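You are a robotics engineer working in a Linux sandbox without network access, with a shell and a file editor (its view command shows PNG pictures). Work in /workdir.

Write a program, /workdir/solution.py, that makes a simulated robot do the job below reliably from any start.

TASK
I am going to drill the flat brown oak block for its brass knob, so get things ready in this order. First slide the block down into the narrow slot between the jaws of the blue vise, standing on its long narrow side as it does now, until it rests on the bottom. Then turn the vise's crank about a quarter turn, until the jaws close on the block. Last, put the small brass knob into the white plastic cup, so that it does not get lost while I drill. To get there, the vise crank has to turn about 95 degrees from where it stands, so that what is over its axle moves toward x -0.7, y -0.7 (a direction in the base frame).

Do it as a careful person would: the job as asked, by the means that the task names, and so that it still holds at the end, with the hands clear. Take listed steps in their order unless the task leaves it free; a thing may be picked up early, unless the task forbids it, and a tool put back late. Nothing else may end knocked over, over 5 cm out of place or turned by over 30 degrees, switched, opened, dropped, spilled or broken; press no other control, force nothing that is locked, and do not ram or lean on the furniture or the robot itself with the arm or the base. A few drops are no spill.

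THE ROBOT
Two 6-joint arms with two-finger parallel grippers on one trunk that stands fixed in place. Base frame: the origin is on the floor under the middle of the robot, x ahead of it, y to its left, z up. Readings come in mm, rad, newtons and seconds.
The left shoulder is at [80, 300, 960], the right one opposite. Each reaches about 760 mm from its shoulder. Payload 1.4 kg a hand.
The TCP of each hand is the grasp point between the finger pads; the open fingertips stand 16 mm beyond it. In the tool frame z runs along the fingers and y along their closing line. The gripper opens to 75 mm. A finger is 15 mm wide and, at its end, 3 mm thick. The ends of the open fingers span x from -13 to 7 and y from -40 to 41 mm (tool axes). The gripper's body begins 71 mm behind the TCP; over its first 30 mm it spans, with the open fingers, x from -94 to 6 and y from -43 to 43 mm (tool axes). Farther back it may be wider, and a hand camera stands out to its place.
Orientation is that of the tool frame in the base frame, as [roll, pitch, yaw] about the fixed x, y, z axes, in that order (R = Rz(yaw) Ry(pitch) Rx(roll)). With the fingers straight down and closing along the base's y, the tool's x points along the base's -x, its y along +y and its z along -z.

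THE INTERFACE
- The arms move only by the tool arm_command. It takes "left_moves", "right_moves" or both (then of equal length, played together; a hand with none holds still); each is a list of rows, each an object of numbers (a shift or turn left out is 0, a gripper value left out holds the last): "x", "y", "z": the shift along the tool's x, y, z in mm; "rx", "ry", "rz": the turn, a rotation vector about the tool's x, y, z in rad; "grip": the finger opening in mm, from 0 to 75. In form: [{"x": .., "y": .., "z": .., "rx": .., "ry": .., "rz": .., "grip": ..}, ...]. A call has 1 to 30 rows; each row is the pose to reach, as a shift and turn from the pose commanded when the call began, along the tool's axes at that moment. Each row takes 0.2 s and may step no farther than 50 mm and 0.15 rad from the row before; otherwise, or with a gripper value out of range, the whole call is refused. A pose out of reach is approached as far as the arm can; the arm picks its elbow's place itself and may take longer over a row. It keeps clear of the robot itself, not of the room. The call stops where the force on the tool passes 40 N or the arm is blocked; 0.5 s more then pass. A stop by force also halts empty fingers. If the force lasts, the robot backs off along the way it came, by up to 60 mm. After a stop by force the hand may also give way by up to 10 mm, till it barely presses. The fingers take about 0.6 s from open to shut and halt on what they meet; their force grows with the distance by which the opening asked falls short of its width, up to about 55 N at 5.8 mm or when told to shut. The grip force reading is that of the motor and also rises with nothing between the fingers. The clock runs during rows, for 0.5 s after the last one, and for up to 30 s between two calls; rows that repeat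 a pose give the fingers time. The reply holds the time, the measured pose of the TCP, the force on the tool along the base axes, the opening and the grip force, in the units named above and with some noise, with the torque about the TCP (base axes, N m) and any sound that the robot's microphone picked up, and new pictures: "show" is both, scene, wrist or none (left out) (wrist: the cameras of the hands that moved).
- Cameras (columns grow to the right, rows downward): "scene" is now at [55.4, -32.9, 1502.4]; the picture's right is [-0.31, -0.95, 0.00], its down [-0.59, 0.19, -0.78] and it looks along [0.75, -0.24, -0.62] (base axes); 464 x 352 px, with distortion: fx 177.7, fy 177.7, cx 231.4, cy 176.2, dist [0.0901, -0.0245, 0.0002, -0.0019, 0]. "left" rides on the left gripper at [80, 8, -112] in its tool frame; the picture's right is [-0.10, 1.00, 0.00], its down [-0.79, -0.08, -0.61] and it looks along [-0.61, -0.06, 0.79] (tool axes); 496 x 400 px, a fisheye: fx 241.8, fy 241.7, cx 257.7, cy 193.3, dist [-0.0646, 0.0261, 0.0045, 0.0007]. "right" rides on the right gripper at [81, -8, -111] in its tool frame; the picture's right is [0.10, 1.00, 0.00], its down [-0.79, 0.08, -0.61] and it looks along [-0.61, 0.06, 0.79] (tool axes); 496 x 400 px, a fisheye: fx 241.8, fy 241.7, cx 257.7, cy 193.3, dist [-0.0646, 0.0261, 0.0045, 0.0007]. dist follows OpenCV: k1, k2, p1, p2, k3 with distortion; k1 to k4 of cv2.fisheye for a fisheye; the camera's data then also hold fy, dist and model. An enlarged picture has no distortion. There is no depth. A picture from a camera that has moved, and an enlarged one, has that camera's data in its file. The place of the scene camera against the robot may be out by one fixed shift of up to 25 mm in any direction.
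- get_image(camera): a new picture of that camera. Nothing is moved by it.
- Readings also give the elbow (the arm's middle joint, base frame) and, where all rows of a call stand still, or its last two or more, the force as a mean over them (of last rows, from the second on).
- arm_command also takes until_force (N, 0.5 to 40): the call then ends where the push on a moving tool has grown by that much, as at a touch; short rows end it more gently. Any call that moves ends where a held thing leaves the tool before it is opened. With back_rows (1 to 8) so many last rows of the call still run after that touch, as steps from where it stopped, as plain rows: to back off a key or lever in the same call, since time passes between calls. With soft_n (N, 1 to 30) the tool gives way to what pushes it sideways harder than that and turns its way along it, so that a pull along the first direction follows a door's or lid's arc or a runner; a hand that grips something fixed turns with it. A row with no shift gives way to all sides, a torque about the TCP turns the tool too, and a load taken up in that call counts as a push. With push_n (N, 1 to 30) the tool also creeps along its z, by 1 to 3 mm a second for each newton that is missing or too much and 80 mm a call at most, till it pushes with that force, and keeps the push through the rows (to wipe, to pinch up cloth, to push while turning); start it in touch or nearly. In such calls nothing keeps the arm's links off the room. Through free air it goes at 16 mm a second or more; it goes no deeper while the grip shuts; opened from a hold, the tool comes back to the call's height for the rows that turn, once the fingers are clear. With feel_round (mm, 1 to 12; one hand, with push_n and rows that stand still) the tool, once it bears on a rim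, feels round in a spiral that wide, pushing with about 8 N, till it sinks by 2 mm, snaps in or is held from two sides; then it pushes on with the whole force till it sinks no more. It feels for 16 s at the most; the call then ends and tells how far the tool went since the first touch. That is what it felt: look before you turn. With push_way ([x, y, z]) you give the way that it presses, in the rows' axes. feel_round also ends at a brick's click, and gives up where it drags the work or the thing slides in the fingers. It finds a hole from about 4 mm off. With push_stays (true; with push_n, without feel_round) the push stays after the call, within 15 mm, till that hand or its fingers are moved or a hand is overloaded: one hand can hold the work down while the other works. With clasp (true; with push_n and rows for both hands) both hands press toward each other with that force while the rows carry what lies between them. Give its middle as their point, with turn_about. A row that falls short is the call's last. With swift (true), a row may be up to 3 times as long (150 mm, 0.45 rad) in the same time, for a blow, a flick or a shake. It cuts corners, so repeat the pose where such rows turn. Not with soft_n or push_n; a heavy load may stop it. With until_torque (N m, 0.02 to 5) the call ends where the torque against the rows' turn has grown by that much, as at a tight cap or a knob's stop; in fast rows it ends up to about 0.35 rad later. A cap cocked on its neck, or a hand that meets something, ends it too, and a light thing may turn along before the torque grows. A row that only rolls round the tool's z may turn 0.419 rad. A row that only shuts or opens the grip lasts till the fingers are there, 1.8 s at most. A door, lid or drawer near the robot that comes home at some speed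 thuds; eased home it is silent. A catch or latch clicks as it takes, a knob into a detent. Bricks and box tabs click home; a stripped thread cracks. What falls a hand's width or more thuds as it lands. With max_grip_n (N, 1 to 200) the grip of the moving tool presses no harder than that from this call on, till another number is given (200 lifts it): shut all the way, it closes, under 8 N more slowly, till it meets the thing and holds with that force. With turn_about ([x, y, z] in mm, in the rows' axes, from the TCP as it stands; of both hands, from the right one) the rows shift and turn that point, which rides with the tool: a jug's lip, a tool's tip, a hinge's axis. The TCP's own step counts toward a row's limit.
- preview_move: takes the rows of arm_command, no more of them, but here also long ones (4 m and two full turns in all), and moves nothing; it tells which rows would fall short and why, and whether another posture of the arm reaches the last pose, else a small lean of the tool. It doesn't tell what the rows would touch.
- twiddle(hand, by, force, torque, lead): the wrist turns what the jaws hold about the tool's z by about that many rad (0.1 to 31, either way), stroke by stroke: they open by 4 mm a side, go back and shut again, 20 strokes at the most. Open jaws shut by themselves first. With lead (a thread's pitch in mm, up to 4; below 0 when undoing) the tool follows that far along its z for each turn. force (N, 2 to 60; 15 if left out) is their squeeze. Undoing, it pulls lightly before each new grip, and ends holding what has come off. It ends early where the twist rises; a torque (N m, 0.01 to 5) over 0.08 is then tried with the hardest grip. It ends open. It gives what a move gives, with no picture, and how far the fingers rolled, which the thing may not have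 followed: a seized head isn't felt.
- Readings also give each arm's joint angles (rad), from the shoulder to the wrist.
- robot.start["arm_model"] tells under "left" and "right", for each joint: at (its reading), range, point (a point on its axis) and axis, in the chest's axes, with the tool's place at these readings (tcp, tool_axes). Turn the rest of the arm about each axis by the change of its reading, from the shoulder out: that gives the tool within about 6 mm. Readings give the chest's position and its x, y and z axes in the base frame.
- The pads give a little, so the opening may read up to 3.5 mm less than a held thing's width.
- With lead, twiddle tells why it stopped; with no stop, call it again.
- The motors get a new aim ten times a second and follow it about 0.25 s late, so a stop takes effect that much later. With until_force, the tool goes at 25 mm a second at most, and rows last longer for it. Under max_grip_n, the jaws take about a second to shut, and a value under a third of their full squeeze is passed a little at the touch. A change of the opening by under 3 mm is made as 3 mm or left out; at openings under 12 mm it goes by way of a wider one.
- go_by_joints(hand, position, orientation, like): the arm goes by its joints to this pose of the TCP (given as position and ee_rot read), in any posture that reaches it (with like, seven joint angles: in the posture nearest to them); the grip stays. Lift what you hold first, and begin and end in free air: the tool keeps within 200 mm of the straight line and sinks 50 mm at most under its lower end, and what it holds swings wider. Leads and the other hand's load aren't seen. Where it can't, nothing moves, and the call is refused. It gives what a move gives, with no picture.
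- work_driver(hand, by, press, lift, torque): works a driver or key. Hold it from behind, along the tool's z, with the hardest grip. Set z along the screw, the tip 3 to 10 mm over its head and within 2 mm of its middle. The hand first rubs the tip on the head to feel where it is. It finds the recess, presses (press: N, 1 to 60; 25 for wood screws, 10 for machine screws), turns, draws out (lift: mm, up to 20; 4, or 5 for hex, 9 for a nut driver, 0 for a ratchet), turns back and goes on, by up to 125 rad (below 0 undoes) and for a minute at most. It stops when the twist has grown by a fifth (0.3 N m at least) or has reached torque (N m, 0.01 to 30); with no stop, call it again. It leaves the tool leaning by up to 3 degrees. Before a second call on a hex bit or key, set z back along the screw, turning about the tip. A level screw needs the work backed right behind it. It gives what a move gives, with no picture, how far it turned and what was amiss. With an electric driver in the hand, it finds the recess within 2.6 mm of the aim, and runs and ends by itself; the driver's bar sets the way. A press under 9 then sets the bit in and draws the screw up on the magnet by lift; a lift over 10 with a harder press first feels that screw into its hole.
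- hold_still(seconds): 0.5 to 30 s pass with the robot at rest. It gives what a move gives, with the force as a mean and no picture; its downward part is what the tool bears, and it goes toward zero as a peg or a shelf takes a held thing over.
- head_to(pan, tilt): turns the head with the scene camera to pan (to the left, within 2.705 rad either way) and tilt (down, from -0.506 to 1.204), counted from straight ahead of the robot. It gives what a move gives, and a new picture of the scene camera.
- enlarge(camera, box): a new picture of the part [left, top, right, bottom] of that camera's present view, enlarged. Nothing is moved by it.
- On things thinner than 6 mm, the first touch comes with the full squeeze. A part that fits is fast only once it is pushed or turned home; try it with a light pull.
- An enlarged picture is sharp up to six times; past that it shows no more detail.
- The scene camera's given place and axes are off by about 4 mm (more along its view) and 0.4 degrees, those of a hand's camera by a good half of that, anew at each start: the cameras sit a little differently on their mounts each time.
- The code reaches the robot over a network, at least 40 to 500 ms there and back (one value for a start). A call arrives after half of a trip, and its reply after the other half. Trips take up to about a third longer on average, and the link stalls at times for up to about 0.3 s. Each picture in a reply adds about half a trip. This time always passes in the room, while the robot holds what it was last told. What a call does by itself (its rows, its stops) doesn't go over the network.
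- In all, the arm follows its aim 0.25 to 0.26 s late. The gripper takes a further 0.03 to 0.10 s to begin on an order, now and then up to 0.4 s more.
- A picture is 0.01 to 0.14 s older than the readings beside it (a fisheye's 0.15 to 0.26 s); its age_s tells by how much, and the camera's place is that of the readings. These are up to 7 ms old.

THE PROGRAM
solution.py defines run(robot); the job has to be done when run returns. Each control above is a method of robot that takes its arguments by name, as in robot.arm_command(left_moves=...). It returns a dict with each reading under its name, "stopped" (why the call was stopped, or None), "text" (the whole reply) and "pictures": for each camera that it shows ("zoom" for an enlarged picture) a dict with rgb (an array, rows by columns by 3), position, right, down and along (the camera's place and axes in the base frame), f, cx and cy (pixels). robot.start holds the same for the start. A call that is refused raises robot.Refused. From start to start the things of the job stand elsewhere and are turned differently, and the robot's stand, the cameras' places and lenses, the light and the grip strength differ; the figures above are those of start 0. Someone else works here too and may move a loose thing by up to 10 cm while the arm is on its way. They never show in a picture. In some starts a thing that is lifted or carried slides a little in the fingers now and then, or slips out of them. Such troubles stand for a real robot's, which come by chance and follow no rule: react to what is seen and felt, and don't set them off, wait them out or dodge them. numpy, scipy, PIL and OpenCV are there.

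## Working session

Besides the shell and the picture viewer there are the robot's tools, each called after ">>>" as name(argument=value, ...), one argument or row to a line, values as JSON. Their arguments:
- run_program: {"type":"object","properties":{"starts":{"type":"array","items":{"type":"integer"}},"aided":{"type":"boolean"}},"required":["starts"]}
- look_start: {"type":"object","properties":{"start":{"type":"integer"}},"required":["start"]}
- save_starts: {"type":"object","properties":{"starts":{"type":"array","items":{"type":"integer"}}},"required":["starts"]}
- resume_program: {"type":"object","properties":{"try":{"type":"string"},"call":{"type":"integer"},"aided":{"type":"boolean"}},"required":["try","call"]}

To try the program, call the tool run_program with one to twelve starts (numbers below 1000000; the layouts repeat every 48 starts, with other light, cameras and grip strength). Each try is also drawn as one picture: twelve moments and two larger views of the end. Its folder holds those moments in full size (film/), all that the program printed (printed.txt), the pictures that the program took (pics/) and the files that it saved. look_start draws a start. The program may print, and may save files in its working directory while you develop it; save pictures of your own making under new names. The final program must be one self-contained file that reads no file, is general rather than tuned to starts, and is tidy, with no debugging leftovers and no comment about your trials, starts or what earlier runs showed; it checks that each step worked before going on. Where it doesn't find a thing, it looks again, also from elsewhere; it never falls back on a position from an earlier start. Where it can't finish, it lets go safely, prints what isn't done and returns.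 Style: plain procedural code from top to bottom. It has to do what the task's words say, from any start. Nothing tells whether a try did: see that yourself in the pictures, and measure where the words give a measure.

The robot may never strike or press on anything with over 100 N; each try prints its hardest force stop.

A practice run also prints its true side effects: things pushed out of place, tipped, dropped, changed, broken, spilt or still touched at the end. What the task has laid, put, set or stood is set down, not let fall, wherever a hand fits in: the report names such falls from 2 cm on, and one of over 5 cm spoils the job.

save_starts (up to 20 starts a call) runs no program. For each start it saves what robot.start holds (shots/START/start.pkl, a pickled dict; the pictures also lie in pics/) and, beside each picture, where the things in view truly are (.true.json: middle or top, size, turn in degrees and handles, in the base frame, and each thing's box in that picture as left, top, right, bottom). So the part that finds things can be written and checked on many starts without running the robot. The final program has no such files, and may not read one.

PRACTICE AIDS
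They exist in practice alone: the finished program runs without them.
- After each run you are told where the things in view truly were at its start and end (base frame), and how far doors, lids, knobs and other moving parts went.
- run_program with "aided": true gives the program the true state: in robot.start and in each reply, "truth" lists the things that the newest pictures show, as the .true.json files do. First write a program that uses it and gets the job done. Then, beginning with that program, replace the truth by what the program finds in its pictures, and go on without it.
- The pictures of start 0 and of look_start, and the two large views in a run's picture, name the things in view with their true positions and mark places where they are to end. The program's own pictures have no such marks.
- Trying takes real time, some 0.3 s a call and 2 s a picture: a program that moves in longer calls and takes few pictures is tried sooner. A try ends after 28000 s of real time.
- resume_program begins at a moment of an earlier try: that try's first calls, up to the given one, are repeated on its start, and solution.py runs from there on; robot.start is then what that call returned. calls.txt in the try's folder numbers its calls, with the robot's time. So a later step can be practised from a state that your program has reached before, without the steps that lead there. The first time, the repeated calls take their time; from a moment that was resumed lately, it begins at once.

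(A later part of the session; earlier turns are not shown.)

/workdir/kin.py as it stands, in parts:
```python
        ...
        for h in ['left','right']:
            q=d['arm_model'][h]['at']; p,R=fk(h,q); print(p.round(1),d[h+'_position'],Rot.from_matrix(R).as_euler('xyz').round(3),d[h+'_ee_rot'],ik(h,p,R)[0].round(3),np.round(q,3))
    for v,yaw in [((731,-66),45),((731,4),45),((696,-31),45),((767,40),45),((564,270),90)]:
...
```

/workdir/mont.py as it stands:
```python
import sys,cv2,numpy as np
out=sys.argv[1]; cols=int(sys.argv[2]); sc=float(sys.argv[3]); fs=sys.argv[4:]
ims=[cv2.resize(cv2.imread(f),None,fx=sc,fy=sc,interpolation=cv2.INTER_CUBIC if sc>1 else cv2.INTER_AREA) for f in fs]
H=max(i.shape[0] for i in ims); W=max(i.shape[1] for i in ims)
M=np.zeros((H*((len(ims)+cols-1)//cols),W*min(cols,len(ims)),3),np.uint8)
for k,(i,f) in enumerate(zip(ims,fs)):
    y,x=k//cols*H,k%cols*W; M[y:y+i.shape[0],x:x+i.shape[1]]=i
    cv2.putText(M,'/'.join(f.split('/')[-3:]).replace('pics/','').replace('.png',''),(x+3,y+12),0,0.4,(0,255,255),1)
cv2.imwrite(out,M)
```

>>> run_program(
  starts=[3,24],
  aided=true,
)

```text
start 3: the program ran to its end; ended at 17 s after 28 calls; force stops 0; side effects: none; picture: runs/006_start3/film.png
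truly, at the start (base frame, mm): oak block middle [623.0, -139.0, 917.0], turned 31.0 degrees; vise jaws top [696.0, -31.0, 958.0], turned -135.0 degrees; vise crank middle [589.0, 75.0, 960.0], turned to 0.0 degrees (shut 0.0, open 360.0); cabinet knob middle [487.0, -276.0, 893.0], turned -164.0 degrees; oil measuring cup middle [570.0, -327.0, 930.0], turned -152.0 degrees; drive sprocket middle [450.0, -441.0, 886.0], turned 45.0 degrees; drive sprocket middle [351.0, -540.0, 886.0], turned 45.0 degrees; rag cabinet top drawer middle [596.0, -384.0, 713.0], slid to -0.0 (shut 0.0, open 392.0); valve cover middle [500.0, -631.0, 902.0], turned 45.0 degrees; vise jaw middle [664.0, 0.0, 968.0], slid to 0.0 (shut 0.0, open 42.0)
truly, at the end (base frame, mm): oak block middle [623.0, -139.0, 917.0], turned 31.0 degrees; vise crank middle [589.0, 75.0, 960.0], turned to 0.0 degrees (shut 0.0, open 360.0); cabinet knob middle [487.0, -276.0, 893.0], turned -164.0 degrees; oil measuring cup middle [570.0, -327.0, 930.0], turned -152.0 degrees; drive sprocket middle [351.0, -540.0, 886.0], turned 45.0 degrees; drive sprocket middle [450.0, -441.0, 886.0], turned 45.0 degrees; valve cover middle [500.0, -631.0, 902.0], turned 45.0 degrees; washer heat dial middle [-37.0, -784.0, 800.0], turned to -0.0 degrees (shut 0.0, open 80.0)
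truly, parts that move: vise crank turns from 0 (shut) to 360 (open) degrees: 0 at the start, 0 to 0 on the way, 0 at the end; rag cabinet top drawer slides from 0 (shut) to 392 (open) mm: -0 at the start, -0 to -0 on the way, -0 at the end; vise jaw slides from 0 (shut) to 42 (open) mm: 0 at the start, 0 to 0 on the way, 0 at the end; washer heat dial turns from 0 (shut) to 80 (open) degrees: -0 at the start, -0 to -0 on the way, -0 at the end
goj right [ 230. -520. 1050.] err [ 0.6 -0.7 -4.8] [ 0.6  0.6 -0.2] F [2.6, -2.5, 0.6] None 1.4
goj left [ 230.  520. 1050.] err [2.7 2.2 0.6] [ 0.4 -0.2 -0.7] F [-0.5, 0.2, -0.6] None 2.7
goj left [ 619.  -12. 1077.] err [-3.1 -2.3 -4.1] [0.2 0.4 0.2] F [-10.9, 4.7, -6.2] None 6.1
goj left [ 619.  -12. 1077.] err [-0.1  0.3 -0.9] [ 0.1 -0.   0.5] F [-3.0, 1.3, -1.2] None 7.1
goj left [ 619.  -12. 1077.] err [-0.1  0.3 -0.9] [ 0.1 -0.   0.5] F [-4.1, 1.8, -1.5] None 8.1
goj left [ 230.  520. 1050.] err [3.3 2.8 1.3] [ 0.5 -0.4 -0.4] F [2.8, 2.5, 3.3] None 9.9
goj right [ 594.  -91. 1118.] err [-3.9 -0.3  1.6] [-0.1 -0.1  0. ] F [-9.2, -2.2, -5.5] None 11.8
goj right [ 594.  -91. 1118.] err [-3.4  0.3  1.6] [-0.1 -0.1  0. ] F [-5.5, -1.8, -2.7] None 12.8
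goj right [ 627.  -64. 1097.] err [-2.7 -1.9  2.4] [-0.3  0.1  0.3] F [-8.9, -4.5, -5.1] None 14.1
goj right [ 627.  -64. 1097.] err [-2.8 -1.8  2.6] [-0.2 -0.   0.4] F [-5.7, -2.4, -3.6] None 15.2
goj right [ 230. -520. 1050.] err [ 2.4 -3.1 -0.2] [-0.4 -0.1 -0.3] F [3.4, -3.8, 4.4] None 17.0

start 24: the program ran to its end; ended at 19 s after 28 calls; force stops 0; side effects: none; picture: runs/006_start24/film.png
truly, at the start (base frame, mm): oak block middle [570.0, -21.0, 917.0], turned 90.0 degrees; vise jaws top [564.0, 270.0, 958.0], turned -90.0 degrees; vise crank middle [413.0, 270.0, 960.0], turned to 0.0 degrees (shut 0.0, open 360.0); cabinet knob middle [583.0, -131.0, 893.0], turned -176.0 degrees; oil measuring cup middle [751.0, -198.0, 930.0], turned -95.0 degrees; vise jaw middle [519.0, 270.0, 968.0], slid to 0.0 (shut 0.0, open 42.0); drive sprocket middle [680.0, -321.0, 886.0], turned 90.0 degrees; drive sprocket middle [680.0, -461.0, 886.0], turned 90.0 degrees; sponge middle [734.0, 321.0, 896.0]
truly, at the end (base frame, mm): oak block middle [570.0, -21.0, 917.0], turned 90.0 degrees; vise jaws top [564.0, 270.0, 958.0], turned -90.0 degrees; vise crank middle [413.0, 270.0, 960.0], turned to 0.0 degrees (shut 0.0, open 360.0); cabinet knob middle [583.0, -131.0, 893.0], turned -176.0 degrees; oil measuring cup middle [751.0, -198.0, 930.0], turned -95.0 degrees; vise jaw middle [519.0, 270.0, 968.0], slid to 0.0 (shut 0.0, open 42.0)
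truly, parts that move: vise crank turns from 0 (shut) to 360 (open) degrees: 0 at the start, 0 to 0 on the way, 0 at the end; vise jaw slides from 0 (shut) to 42 (open) mm: 0 at the start, 0 to 0 on the way, 0 at the end
goj right [ 230. -520. 1050.] err [ 2.9 -2.4  1.6] [-0.5 -0.2  0.5] F [1.1, -2.2, 2.2] None 1.4
goj left [ 230.  520. 1050.] err [ 0.8  2.4 -0.2] [ 0.7 -0.2 -0.4] F [-0.1, -0.8, -1.4] None 2.6
goj left [ 429.  294. 1096.] err [ 1.3  1.1 -0.1] [0.1 0.4 0.3] F [1.4, 1.8, 2.4] None 6.0
goj left [ 503.  248. 1163.] err [-0.4  0.3  2.6] [-0.6 -0.6 -0.2] F [-5.3, 3.5, -6.4] None 7.8
goj left [ 517.  354. 1109.] err [0.2 0.4 0.1] [0.5 0.2 0.5] F [6.1, 3.6, 4.2] None 9.4
goj left [ 230.  520. 1050.] err [2.2 1.3 0.1] [-0.1  0.1 -0.4] F [-0.4, -0.4, 0.6] None 11.0
goj right [ 531.  153. 1101.] err [-1.6 -0.2  5.5] [ 0.5 -0.7 -0.3] F [-11.6, -8.7, -5.4] None 13.1
goj right [ 531.  153. 1101.] err [-0.5 -1.1  1.4] [ 0.  -0.3 -0.4] F [-8.6, -6.2, -6.3] None 14.2
goj right [ 452.  173. 1137.] err [-1.9  1.8 -1. ] [-0.7  0.2  0.8] F [4.7, 8.6, 5.0] None 15.6
goj right [ 531.  153. 1101.] err [ 1.6 -2.7 -7.7] [-0.5  0.9 -0.4] F [0.9, 0.1, -0.9] None 17.1
goj right [ 230. -520. 1050.] err [ 4.2 -3.9  3.8] [-0.9 -0.6  0.5] F [2.5, -3.8, 4.1] None 19.2
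```

```bash
cd /workdir; python3 mont.py pics/m.png 4 1 runs/006_start3/pics/*zoom.png runs/006_start24/pics/*zoom.png
```

```text
(no output)
```

View /workdir/pics/m.png

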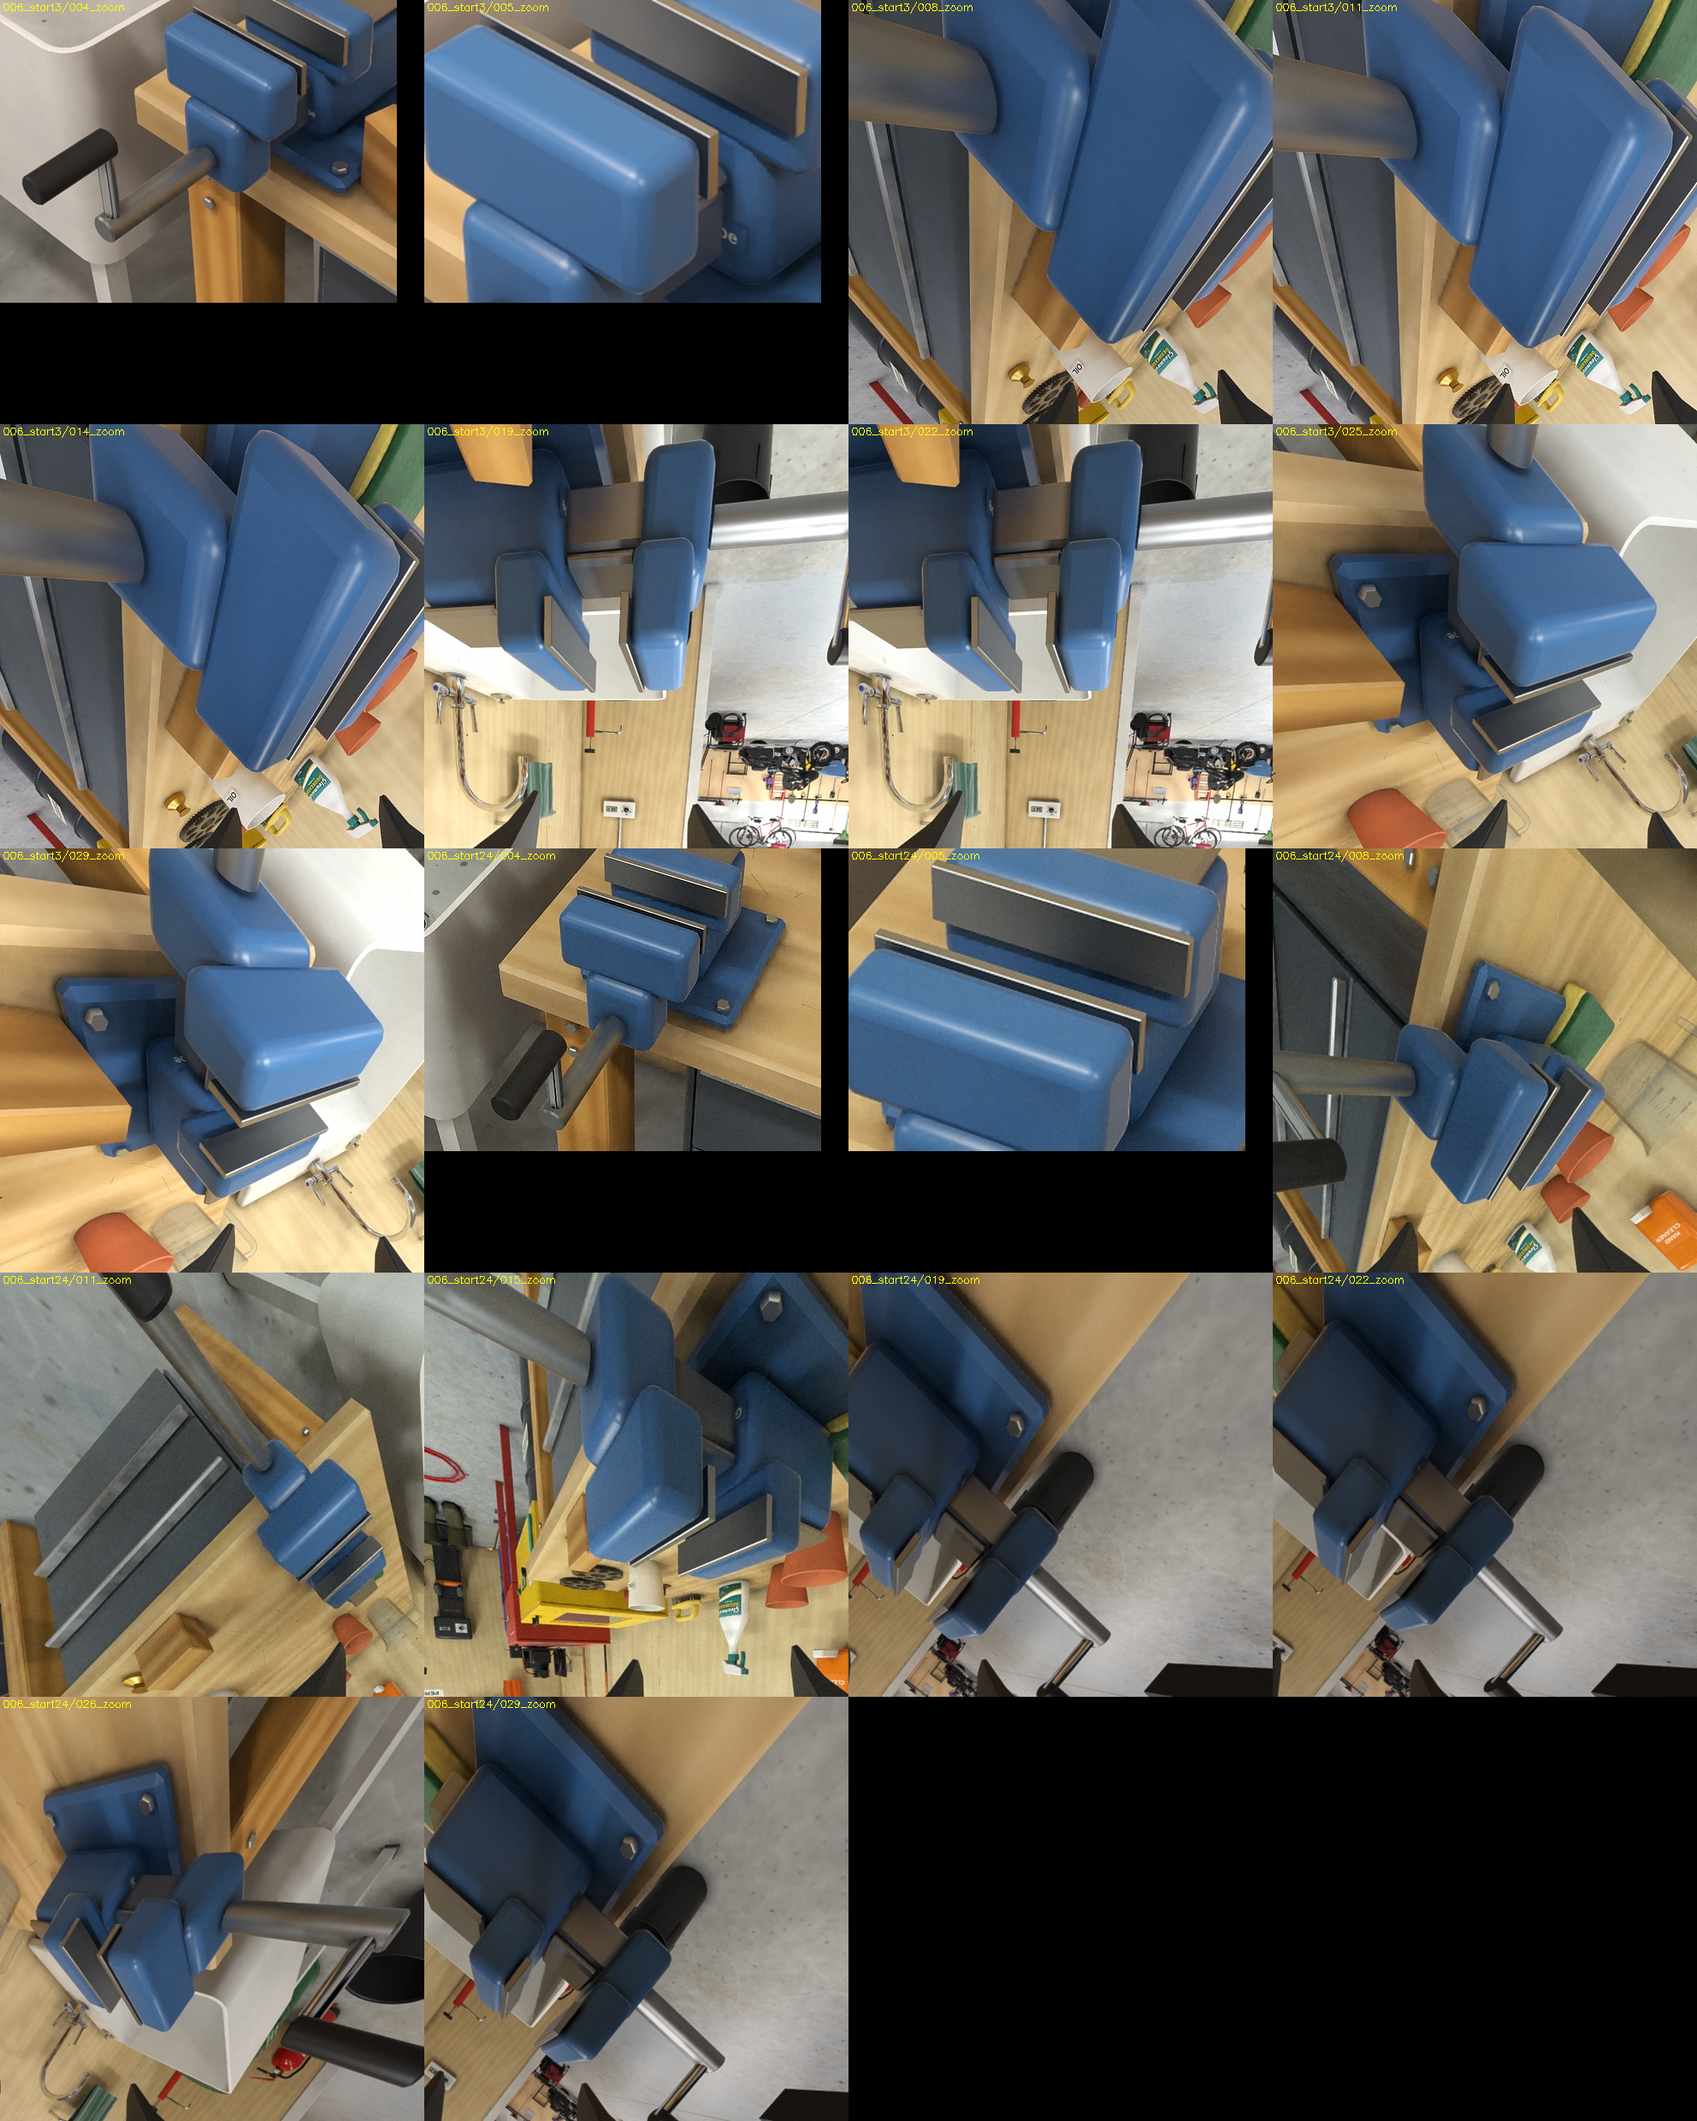

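```bash
cd /workdir; cat > vis.py <<'E'
import numpy as np, cv2, json, itertools
from scipy.spatial import ConvexHull
from scipy.spatial.transform import Rotation as Rot
from scipy.ndimage import map_coordinates, gaussian_filter1d
def load(f):
    c=json.load(open(f.replace('.png','.json')))
    for k in ('position','right','down','along'): c[k]=np.array(c[k],float)
    c['rgb']=cv2.imread(f)[:,:,::-1].copy(); return c
def frame(R=np.eye(3),t=(0,0,0)):
    T=np.eye(4); T[:3,:3]=R; T[:3,3]=t; return T
def cam_frame(c):
    u,_,v=np.linalg.svd(np.array([c['right'],c['down'],c['along']]).T); return frame(u@v,c['position'])
def apply(T,P): return P@T[:3,:3].T+T[:3,3]
def twist(x): return frame(Rot.from_rotvec(x[3:6]).as_matrix(),x[:3])
inv=np.linalg.inv
def pix(c,Q):
    x,y,z=Q[...,0],Q[...,1],Q[...,2]; k=c.get('dist')
    if c.get('model')=='fisheye':
        r=np.hypot(x,y); t=np.arctan2(r,z); t2=t*t
        s=t*(1+t2*(k[0]+t2*(k[1]+t2*(k[2]+t2*k[3]))))/np.maximum(r,1e-9); u,v=x*s,y*s
    else:
        u,v=x/z,y/z
        if k is not None:
            r2=u*u+v*v; s=1+r2*(k[0]+r2*(k[1]+r2*k[4]))
            u,v=u*s+2*k[2]*u*v+k[3]*(r2+2*u*u),v*s+k[2]*(r2+2*v*v)+2*k[3]*u*v
    return np.stack([c['cx']+c['f']*u,c['cy']+c.get('fy',c['f'])*v],-1)
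def boxv(x0,x1,y0,y1,z0,z1,r=0.,smooth=True):
    D=np.eye(3)
    if smooth and r>0: 
        D=np.array([d for d in itertools.product((0,1,2),repeat=3) if max(d)==2],float); D/=np.linalg.norm(D,axis=1)[:,None]
    c=np.array([x0+x1,y0+y1,z0+z1])/2; h=np.array([x1-x0,y1-y0,z1-z0])/2
    return np.vstack([c+np.array(s)*(h-r+r*D) for s in itertools.product((-1,1),repeat=3)])
def rod(axis,rings,c=(0,0),n=24):
    a=np.arange(n)*2*np.pi/n
    V=np.vstack([np.stack([c[0]+r*np.cos(a),c[1]+r*np.sin(a),np.full(n,h)],1) for h,r in rings])
    return V if axis==2 else V[:,[2,0,1]]
def solid(V,tag):
    H=ConvexHull(V).equations; H=H[np.unique(H.round(4),axis=0,return_index=True)[1]]
    return dict(V=V,H=H,tag=tag)
def first_hit(parts,eye,P,skip=None):
    best=np.full(len(P),np.inf); who=np.full(len(P),-1)
    for k,p in enumerate(parts):
        if k==skip: continue
        a=(P-eye)@p['H'][:,:3].T; b=-(p['H'][:,:3]@eye+p['H'][:,3])
        t=b/np.where(np.abs(a)<1e-9,1e-9,a)
        t0=np.where(a<0,t,0).max(1); t1=np.where(a>=0,t,np.inf).min(1)
        hit=(t0<t1)&(t0<best); best[hit]=t0[hit]; who[hit]=k
    return best,who
def outline(parts,T,c,step=5):
    """T: model -> camera"""
    eye=inv(T)[:3,3]; out=[]
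    for k,p in enumerate(parts):
        Q=apply(T,p['V']); m=Q.mean(0); m/=np.linalg.norm(m); e1=np.cross([0,1,0],m); e1/=np.linalg.norm(e1); e2=np.cross(m,e1)
        d=Q@m
        if d.min()<3: continue
        uv=np.stack([Q@e1/d,Q@e2/d],1)*c['f']; h=ConvexHull(uv).vertices; g=np.roll(h,-1)
        L=np.linalg.norm(uv[g]-uv[h],axis=1); S=np.r_[0,np.cumsum(L)]; s=np.arange(step/2,S[-1],max(step,S[-1]/400))
        i=np.searchsorted(S,s)-1; w=(s-S[i])/L[i]; a,b=h[i],g[i]; w=w*d[a]/(w*d[a]+(1-w)*d[b])
        P=p['V'][a]+(p['V'][b]-p['V'][a])*w[:,None]
        N=np.cross(p['V'][b]-p['V'][a],P-eye); N/=np.linalg.norm(N,axis=1)[:,None]
        off=N*np.linalg.norm(P-eye,axis=1)[:,None]/c['f']
        ti,_=first_hit(parts,eye,P-1.0*off,k); to,who=first_hit(parts,eye,P+2.5*off,k)
        q=apply(T,P); u=pix(c,q); t=pix(c,apply(T,P+0.01*(p['V'][b]-p['V'][a])))-u
        n=np.stack([t[:,1],-t[:,0]],1); n/=np.linalg.norm(n,axis=1)[:,None]+1e-12
        Hh,W=c['rgb'].shape[:2]
        ok=(ti>0.995)&(to>0.995)&(q[:,2]>1)&(u[:,0]>2)&(u[:,0]<W-3)&(u[:,1]>2)&(u[:,1]<Hh-3)
        for j in np.flatnonzero(ok): out.append((k,a[j],b[j],w[j],*P[j],*u[j],*n[j],who[j]))
    o=np.array(out).reshape(-1,12)
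    return dict(part=o[:,0].astype(int),a=o[:,1].astype(int),b=o[:,2].astype(int),w=o[:,3],P=o[:,4:7],u=o[:,7:9],n=o[:,9:11],behind=o[:,11].astype(int))
def warm(rgb):
    f=cv2.GaussianBlur(rgb.astype(np.float32),(0,0),0.7)+6; return np.log(f[...,0]/f[...,2])
def draw(c,o,sc=2,col=(0,255,0),im=None):
    if im is None: im=cv2.resize(c['rgb'][:,:,::-1],None,fx=sc,fy=sc,interpolation=cv2.INTER_CUBIC)
    for u in (o['u'] if isinstance(o,dict) else o): cv2.circle(im,(int(round(((u[0]+.5)*sc-.5)*4)),int(round(((u[1]+.5)*sc-.5)*4))),4,col,-1,cv2.LINE_AA,2)
    return im
def tile(ims,cols):
    H=max(i.shape[0] for i in ims); W=max(i.shape[1] for i in ims)
    M=np.zeros((H*((len(ims)+cols-1)//cols),W*min(cols,len(ims)),3),np.uint8)
    for k,i in enumerate(ims): M[k//cols*H:k//cols*H+i.shape[0],k%cols*W:k%cols*W+i.shape[1]]=i
    return M
E
cat > vm.py <<'E'
from vis import *
P0=dict(pl_in=21,pl_out=24,pl_w=50,pl_z0=22,pl_z1=50,
 mj0=-60,mj1=-26,mj_w=50,mj_z0=5,mj_z1=48,mj_r=7,
 lo0=-68,lo1=-38,lo_w=30,lo_z0=-55,lo_z1=8,lo_r=7,
 fj0=25,fj1=55,fj_w=50,fj_z0=5,fj_z1=50,fj_r=7,
 bd0=22,bd1=125,bd_w=40,bd_z0=-75,bd_z1=8,bd_r=9,
 bs0=5,bs1=150,bs_w=75,bs_z0=-80,bs_z1=-68,bs_r=4,
 an0=60,an1=120,an_w=28,an_z0=8,an_z1=20,
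 bar_w=20,bar_z0=-45,bar_z1=-5,sh_w=25,sh_z0=-3,
 sp_r=10,sp0=-170,h0=-228,h1=-168,h_r=11,arm=-162,fpl_in=21,fpl_out=25)
def verts(p):
    g=lambda k:boxv(p[k+'0'],p[k+'1'],-p[k+'_w'],p[k+'_w'],p[k+'_z0'],p[k+'_z1'],p.get(k+'_r',0),k!='bs')
    return [(g('mj'),1),(g('lo'),1),(g('fj'),1),(g('bd'),1),(g('bs'),1),
      (boxv(-p['pl_out'],-p['pl_in'],-p['pl_w'],p['pl_w'],p['pl_z0'],p['pl_z1']),0),(boxv(p['fpl_in'],p['fpl_out'],-p['pl_w'],p['pl_w'],p['pl_z0'],p['pl_z1']),0),
      (g('an'),0),(boxv(p['lo1']-1,p['bd0']+1,-p['bar_w'],p['bar_w'],p['bar_z0'],p['bar_z1']),0),(boxv(-30,p['bd0']+1,-p['sh_w'],p['sh_w'],p['sh_z0'],0),0),
      (rod(0,[(p['sp0'],p['sp_r']),(p['lo0'],p['sp_r'])],(0,-28)),0),(rod(0,[(p['h0'],p['h_r']),(p['h1'],p['h_r'])],(0,47)),2),(rod(2,[(-28,6),(47,6)],(p['arm'],0)),0)]
VF={0:(731.3,-66.4,-45),3:(695.9,-31.1,-45),24:(564,270,0)}
def vf(s): x,y,a=VF[s]; return frame(Rot.from_euler('z',a,degrees=True).as_matrix(),(x,y,958))
VIEWS=[(0,'runs/004_start0/pics/004_zoom.png'),(0,'runs/004_start0/pics/005_zoom.png'),(3,'runs/006_start3/pics/004_zoom.png'),(24,'runs/006_start24/pics/004_zoom.png')]+[(3,f'runs/006_start3/pics/{k:03d}_zoom.png') for k in (11,19,25)]+[(24,f'runs/006_start24/pics/{k:03d}_zoom.png') for k in (8,11,15,19,26)]
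if __name__=='__main__':
    parts=[solid(*v) for v in verts(P0)]; ims=[]
    for s,f in VIEWS:
        c=load(f); ims.append(draw(c,outline(parts,inv(cam_frame(c))@vf(s),c,3),1))
    cv2.imwrite('pics/m.png',tile(ims,4))
E
python3 vm.py
```

```text
(no output)
```

View /workdir/pics/m.png

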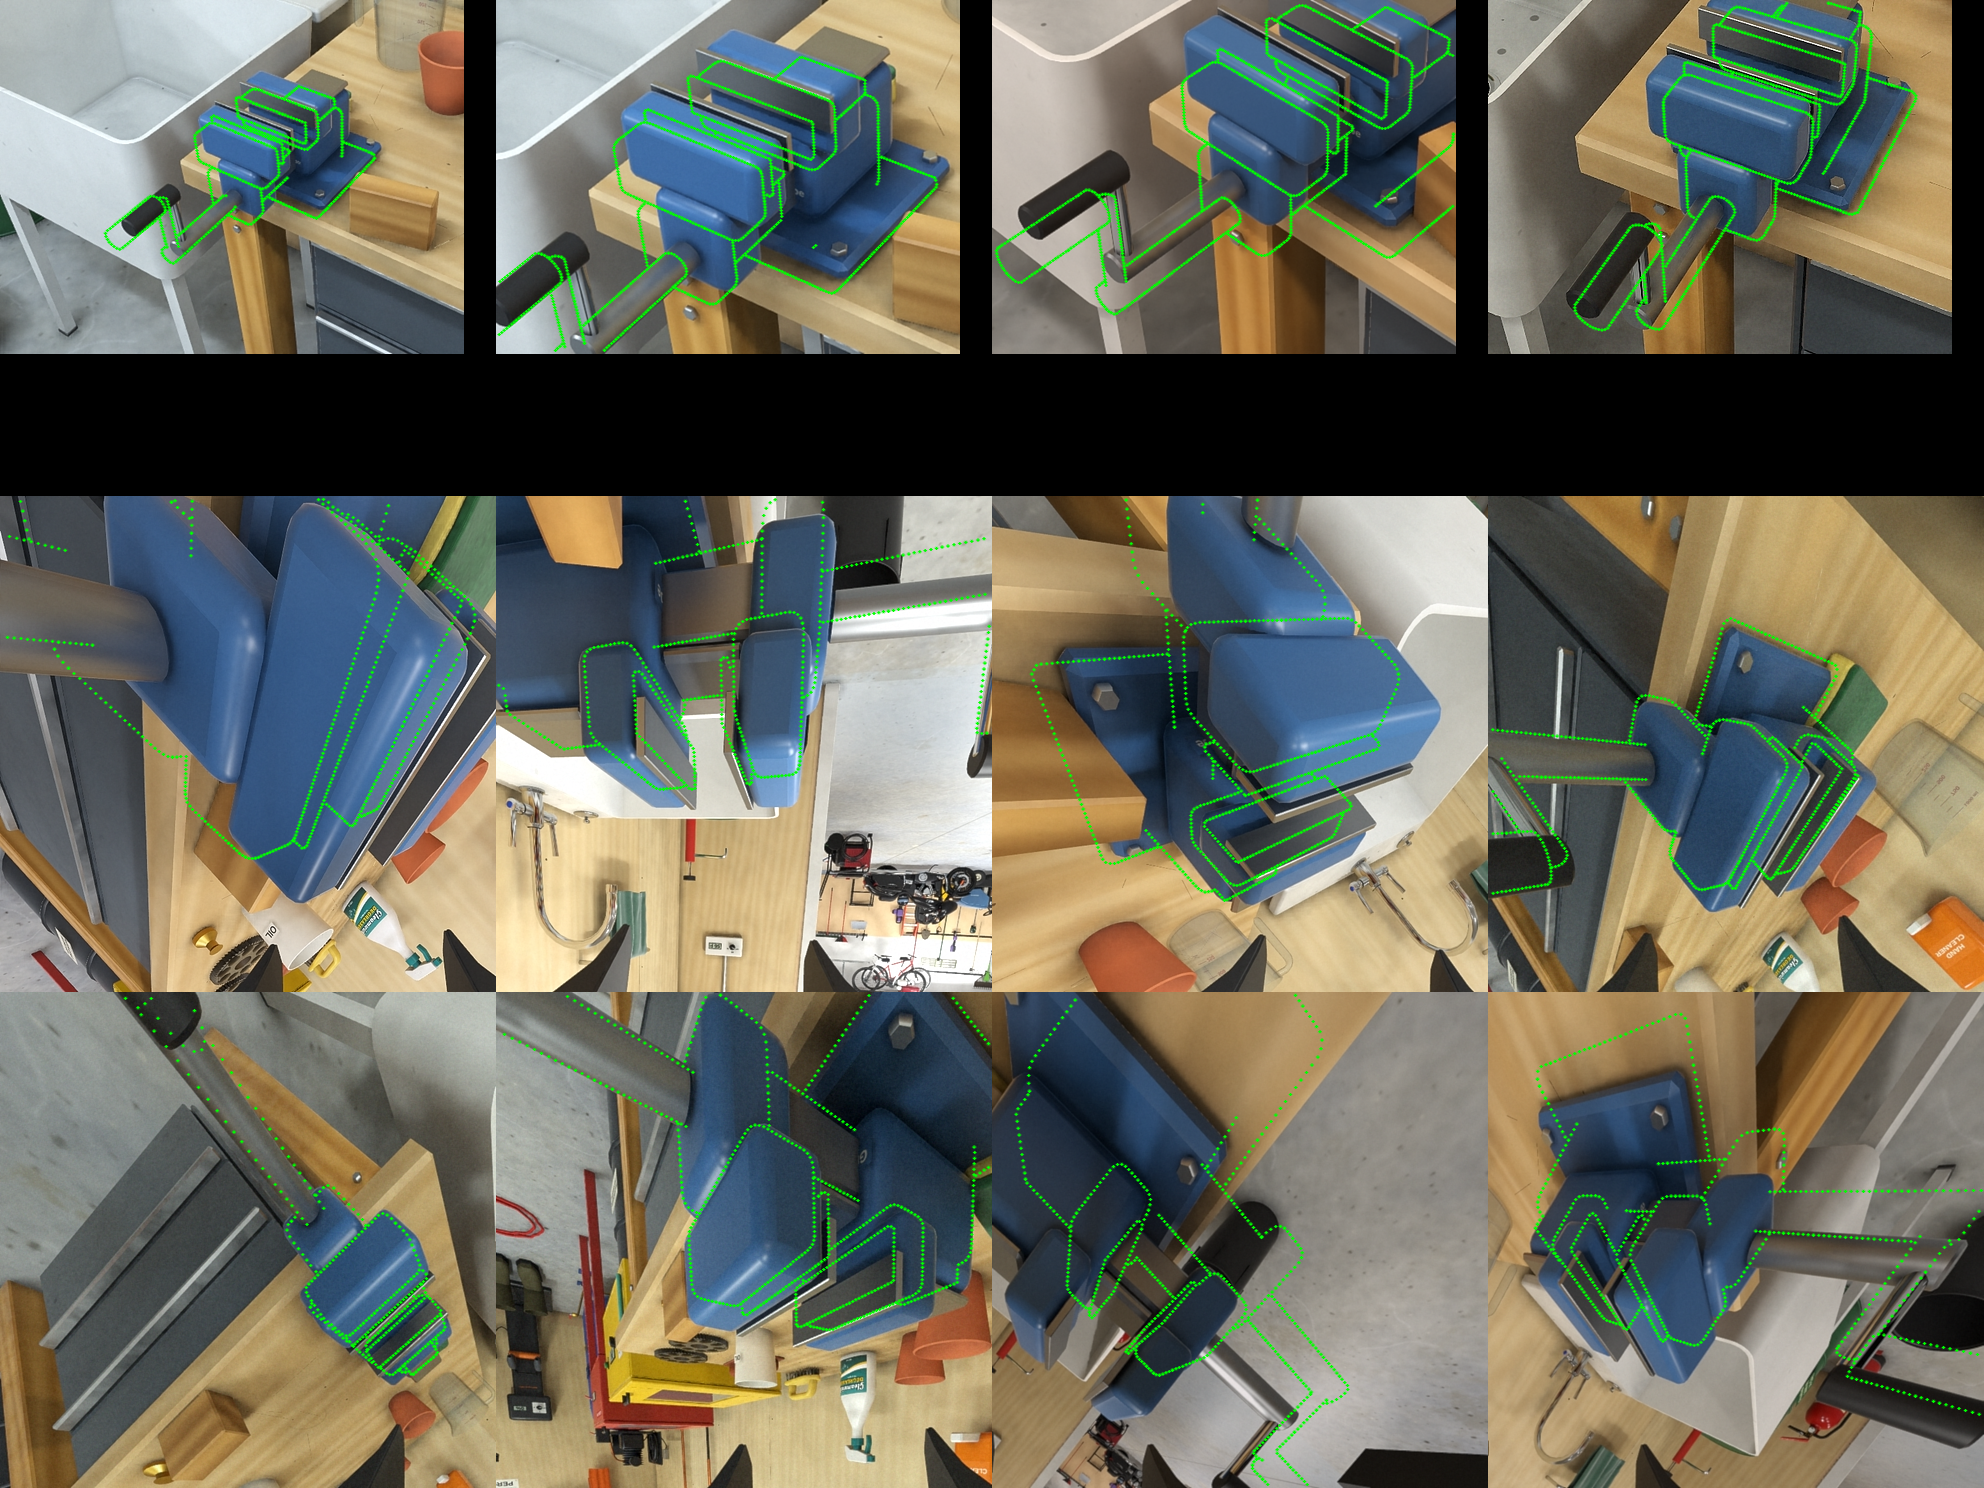

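```bash
cd /workdir; cat >> vis.py <<'E'
def blueness(rgb):
    f=cv2.GaussianBlur(rgb.astype(np.float32),(0,0),0.7)+6
    return 1/(1+np.exp(np.clip((0.5-np.log(f[...,2]/f[...,0]))/0.12,-30,30)))
def profile(img,o,reach):
    s=np.arange(-reach,reach+0.01,0.5); U=o['u'][:,None]+s[None,:,None]*o['n'][:,None]
    return s,cv2.remap(img,U[...,0].astype(np.float32),U[...,1].astype(np.float32),cv2.INTER_LINEAR,borderMode=cv2.BORDER_REPLICATE)
def peak(s,g,reach):
    k=np.argmax((g*np.exp(-0.5*(s/reach)**2))[:,1:-1],1)+1; i=np.arange(len(k))
    for _ in range(3):
        k=np.clip(k+(g[i,k+1]>g[i,k]).astype(int)-(g[i,k-1]>g[i,k]).astype(int),1,len(s)-2)
    a,b,c=g[i,k-1],g[i,k],g[i,k+1]
    return s[k]+0.5*np.clip(0.5*(a-c)/np.minimum(a-2*b+c,-1e-9),-1,1),b
def sub(o,m): return {k:v[m] for k,v in o.items()}
E
cat > vfit.py <<'E'
from vm import *
import pickle
from scipy.optimize import least_squares
p=dict(P0); 
for k in ('pl_z1','mj_z1','fj_z1'): p[k]+=8
p['pl_z0']+=10; p['mj_z0']+=8; p['fj_z0']+=8; p['an_z1']+=8; p['an_z0']+=12; p['bd_z1']+=8; p['lo_z1']+=8
C=[load(f) for s,f in VIEWS]; T=[inv(cam_frame(c))@vf(s) for c,(s,f) in zip(C,VIEWS)]; B=[blueness(c['rgb']) for c in C]
F=[cv2.GaussianBlur(c['rgb'].astype(np.float32),(0,0),0.7)**0.5 for c in C]
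def match(parts,i,reach,allb=False):
    o=outline(parts,T[i],C[i],4); tag=np.array([q['tag']==1 for q in parts]+[False])
    pol=tag[o['part']].astype(int)-tag[o['behind']]
    s,v=profile(B[i],o,reach+3); g=-gaussian_filter1d(v,max(1.5,reach/4),axis=1,order=1)*pol[:,None]*max(1.5,reach/4)*2.5
    d,st=peak(s,g,reach); ok=(pol!=0)&(st>0.3)
    if allb:
        s,v=profile(F[i],o,reach+3); g=np.linalg.norm(gaussian_filter1d(v,1.5,axis=1,order=1),axis=2)
        d2,st2=peak(s,g,reach); use=(pol==0)&~tag[o['part']]&(st2>0.15); d=np.where(use,d2,d); ok|=use
        near=(pol!=0)&(np.abs(d2-d)<1.5); d=np.where(near,d2,d)
    o['t']=o['u']+d[:,None]*o['n']; return sub(o,ok)
def pose_fit(parts,i,reach):
    o=match(parts,i,reach); T0=T[i]
    f=lambda x:np.r_[((pix(C[i],apply(T0@twist(x*[1,1,1,.01,.01,.01]),o['P']))-o['t'])*o['n']).sum(1),x*0.05*reach]
    x=least_squares(f,np.zeros(6),loss='cauchy',f_scale=reach/3).x; T[i]=T0@twist(x*[1,1,1,.01,.01,.01])
parts=[solid(*v) for v in verts(p)]
for i in range(len(C)):
    for reach in (50,40,40,30,20,14,10): pose_fit(parts,i,reach)
keys=[k for k in p if k not in('pl_w','pl_in','fpl_in')]
for it,reach in enumerate((14,12,10,8,8,6,6,5,4,4,3,3,2.5,2.5)):
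    parts=[solid(*v) for v in verts(p)]
    O=[match(parts,i,reach,it>3) for i in range(len(C))]; p0=np.array([p[k] for k in keys],float)
    def f(x):
        q=dict(p); q.update(zip(keys,p0+x[:len(keys)])); V=[v for v,t in verts(q)]; off=np.r_[0,np.cumsum([len(v) for v in V])]; V=np.vstack(V); r=[x[:len(keys)]*0.3]
        for i,o in enumerate(O):
            P=V[off[o['part']]+o['a']]*(1-o['w'][:,None])+V[off[o['part']]+o['b']]*o['w'][:,None]
            y=x[len(keys)+6*i:][:6]; r+=[((pix(C[i],apply(T[i]@twist(y*[1,1,1,.01,.01,.01]),P))-o['t'])*o['n']).sum(1),y*0.1]
        return np.concatenate(r)
    R=least_squares(f,np.zeros(len(keys)+6*len(C)),loss='cauchy',f_scale=reach/3,max_nfev=6); x=R.x
    p.update(zip(keys,p0+x[:len(keys)]))
    for i in range(len(C)): T[i]=T[i]@twist(x[len(keys)+6*i:][:6]*[1,1,1,.01,.01,.01])
    print(it,np.median(np.abs(R.fun)).round(2),end='; ')
print({k:round(float(v),1) for k,v in p.items()}); pickle.dump((p,T),open('vfit.pkl','wb'))
parts=[solid(*v) for v in verts(p)]
cv2.imwrite('pics/m.png',tile([draw(c,outline(parts,t,c,4),1) for c,t in zip(C,T)],4))
for (s,f),c,t in zip(VIEWS,C,T):
    Ct=vf(s)@inv(t); Cr=cam_frame(c); tcp=np.array([0,-5,137.])
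    print(f[5:],'dpos',(Ct[:3,3]-Cr[:3,3]).round(1),'drot',np.degrees(Rot.from_matrix(Ct[:3,:3]@Cr[:3,:3].T).as_rotvec()).round(1),'dtcp',(apply(Ct,tcp)-apply(Cr,tcp)).round(1))
E
time python3 vfit.py
```

```text
0 0.92; 1 0.75; 2 0.67; 3 0.64; 4 1.48; 5 1.4; 6 1.4; 7 1.3; 8 1.17; 9 1.17; 10 1.07; 11 1.07; 12 1.03; 13 1.03; {'pl_in': 21.0, 'pl_out': 24.0, 'pl_w': 50.0, 'pl_z0': 31.3, 'pl_z1': 59.7, 'mj0': -59.8, 'mj1': -28.2, 'mj_w': 51.5, 'mj_z0': 9.9, 'mj_z1': 59.4, 'mj_r': 6.8, 'lo0': -68.2, 'lo1': -27.3, 'lo_w': 27.6, 'lo_z0': -54.5, 'lo_z1': 14.3, 'lo_r': 10.4, 'fj0': 26.4, 'fj1': 56.1, 'fj_w': 48.6, 'fj_z0': 13.1, 'fj_z1': 54.7, 'fj_r': 0.0, 'bd0': 23.3, 'bd1': 128.3, 'bd_w': 32.1, 'bd_z0': -75.1, 'bd_z1': 18.4, 'bd_r': 8.2, 'bs0': 2.0, 'bs1': 151.1, 'bs_w': 69.8, 'bs_z0': -75.0, 'bs_z1': -68.4, 'bs_r': 3.5, 'an0': 60.1, 'an1': 120.0, 'an_w': 30.1, 'an_z0': 22.7, 'an_z1': 28.0, 'bar_w': 18.2, 'bar_z0': -42.7, 'bar_z1': -4.9, 'sh_w': 22.0, 'sh_z0': -3.3, 'sp_r': 10.8, 'sp0': -170.0, 'h0': -228.0, 'h1': -168.0, 'h_r': 11.0, 'arm': -162.0, 'fpl_in': 21.0, 'fpl_out': 26.3}
004_start0/pics/004_zoom.png dpos [  7.3  25.7 -19.9] drot [-0.6 -0.2 -0.8] dtcp [  7.3  23.4 -19.3]
004_start0/pics/005_zoom.png dpos [ 21.4  24.1 -17.2] drot [-0.4  0.5 -0.9] dtcp [ 20.3  21.9 -17.8]
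006_start3/pics/004_zoom.png dpos [-260.1  237.9 -233.2] drot [-14.1 -20.1  -8.5] dtcp [-241.7  205.  -186.1]
006_start24/pics/004_zoom.png dpos [ 20.7   0.  -22.6] drot [0.1 0.  0.1] dtcp [ 20.5   0.4 -22.6]
006_start3/pics/011_zoom.png dpos [13.5  3.9  1.5] drot [ 4.2  6.4 -2.5] dtcp [ 6.5  5.2 -7.2]
006_start3/pics/019_zoom.png dpos [ 6.4  4.1 -2. ] drot [-2.8 -0.6  0.8] dtcp [ 5.1  6.9 -4.6]
006_start3/pics/025_zoom.png dpos [  1.6   7.3 -11.1] drot [-4.7 -0.1 -0.4] dtcp [ 1.3  6.  -8.2]
006_start24/pics/008_zoom.png dpos [ 7.3 -9.6 -6.6] drot [1.1 0.5 0.6] dtcp [ 8.  -7.9 -9.3]
006_start24/pics/011_zoom.png dpos [ 5.9  1.4 -8.8] drot [ 0.5 -0.2 -0.4] dtcp [ 6.   0.8 -8.4]
006_start24/pics/015_zoom.png dpos [  0.1 -14.8  -1.9] drot [1.  0.9 1.7] dtcp [  3.4 -12.5  -5.1]
006_start24/pics/019_zoom.png dpos [35.8 75.9 88. ] drot [-28.8   3.1   9.7] dtcp [12.7 60.8 24.3]
006_start24/pics/026_zoom.png dpos [ 2.7  8.8 -3.8] drot [-3.9  0.3 -1. ] dtcp [  4.7   8.4 -11.8]
real	0m13.461s
user	0m16.828s
sys	0m0.191s
```

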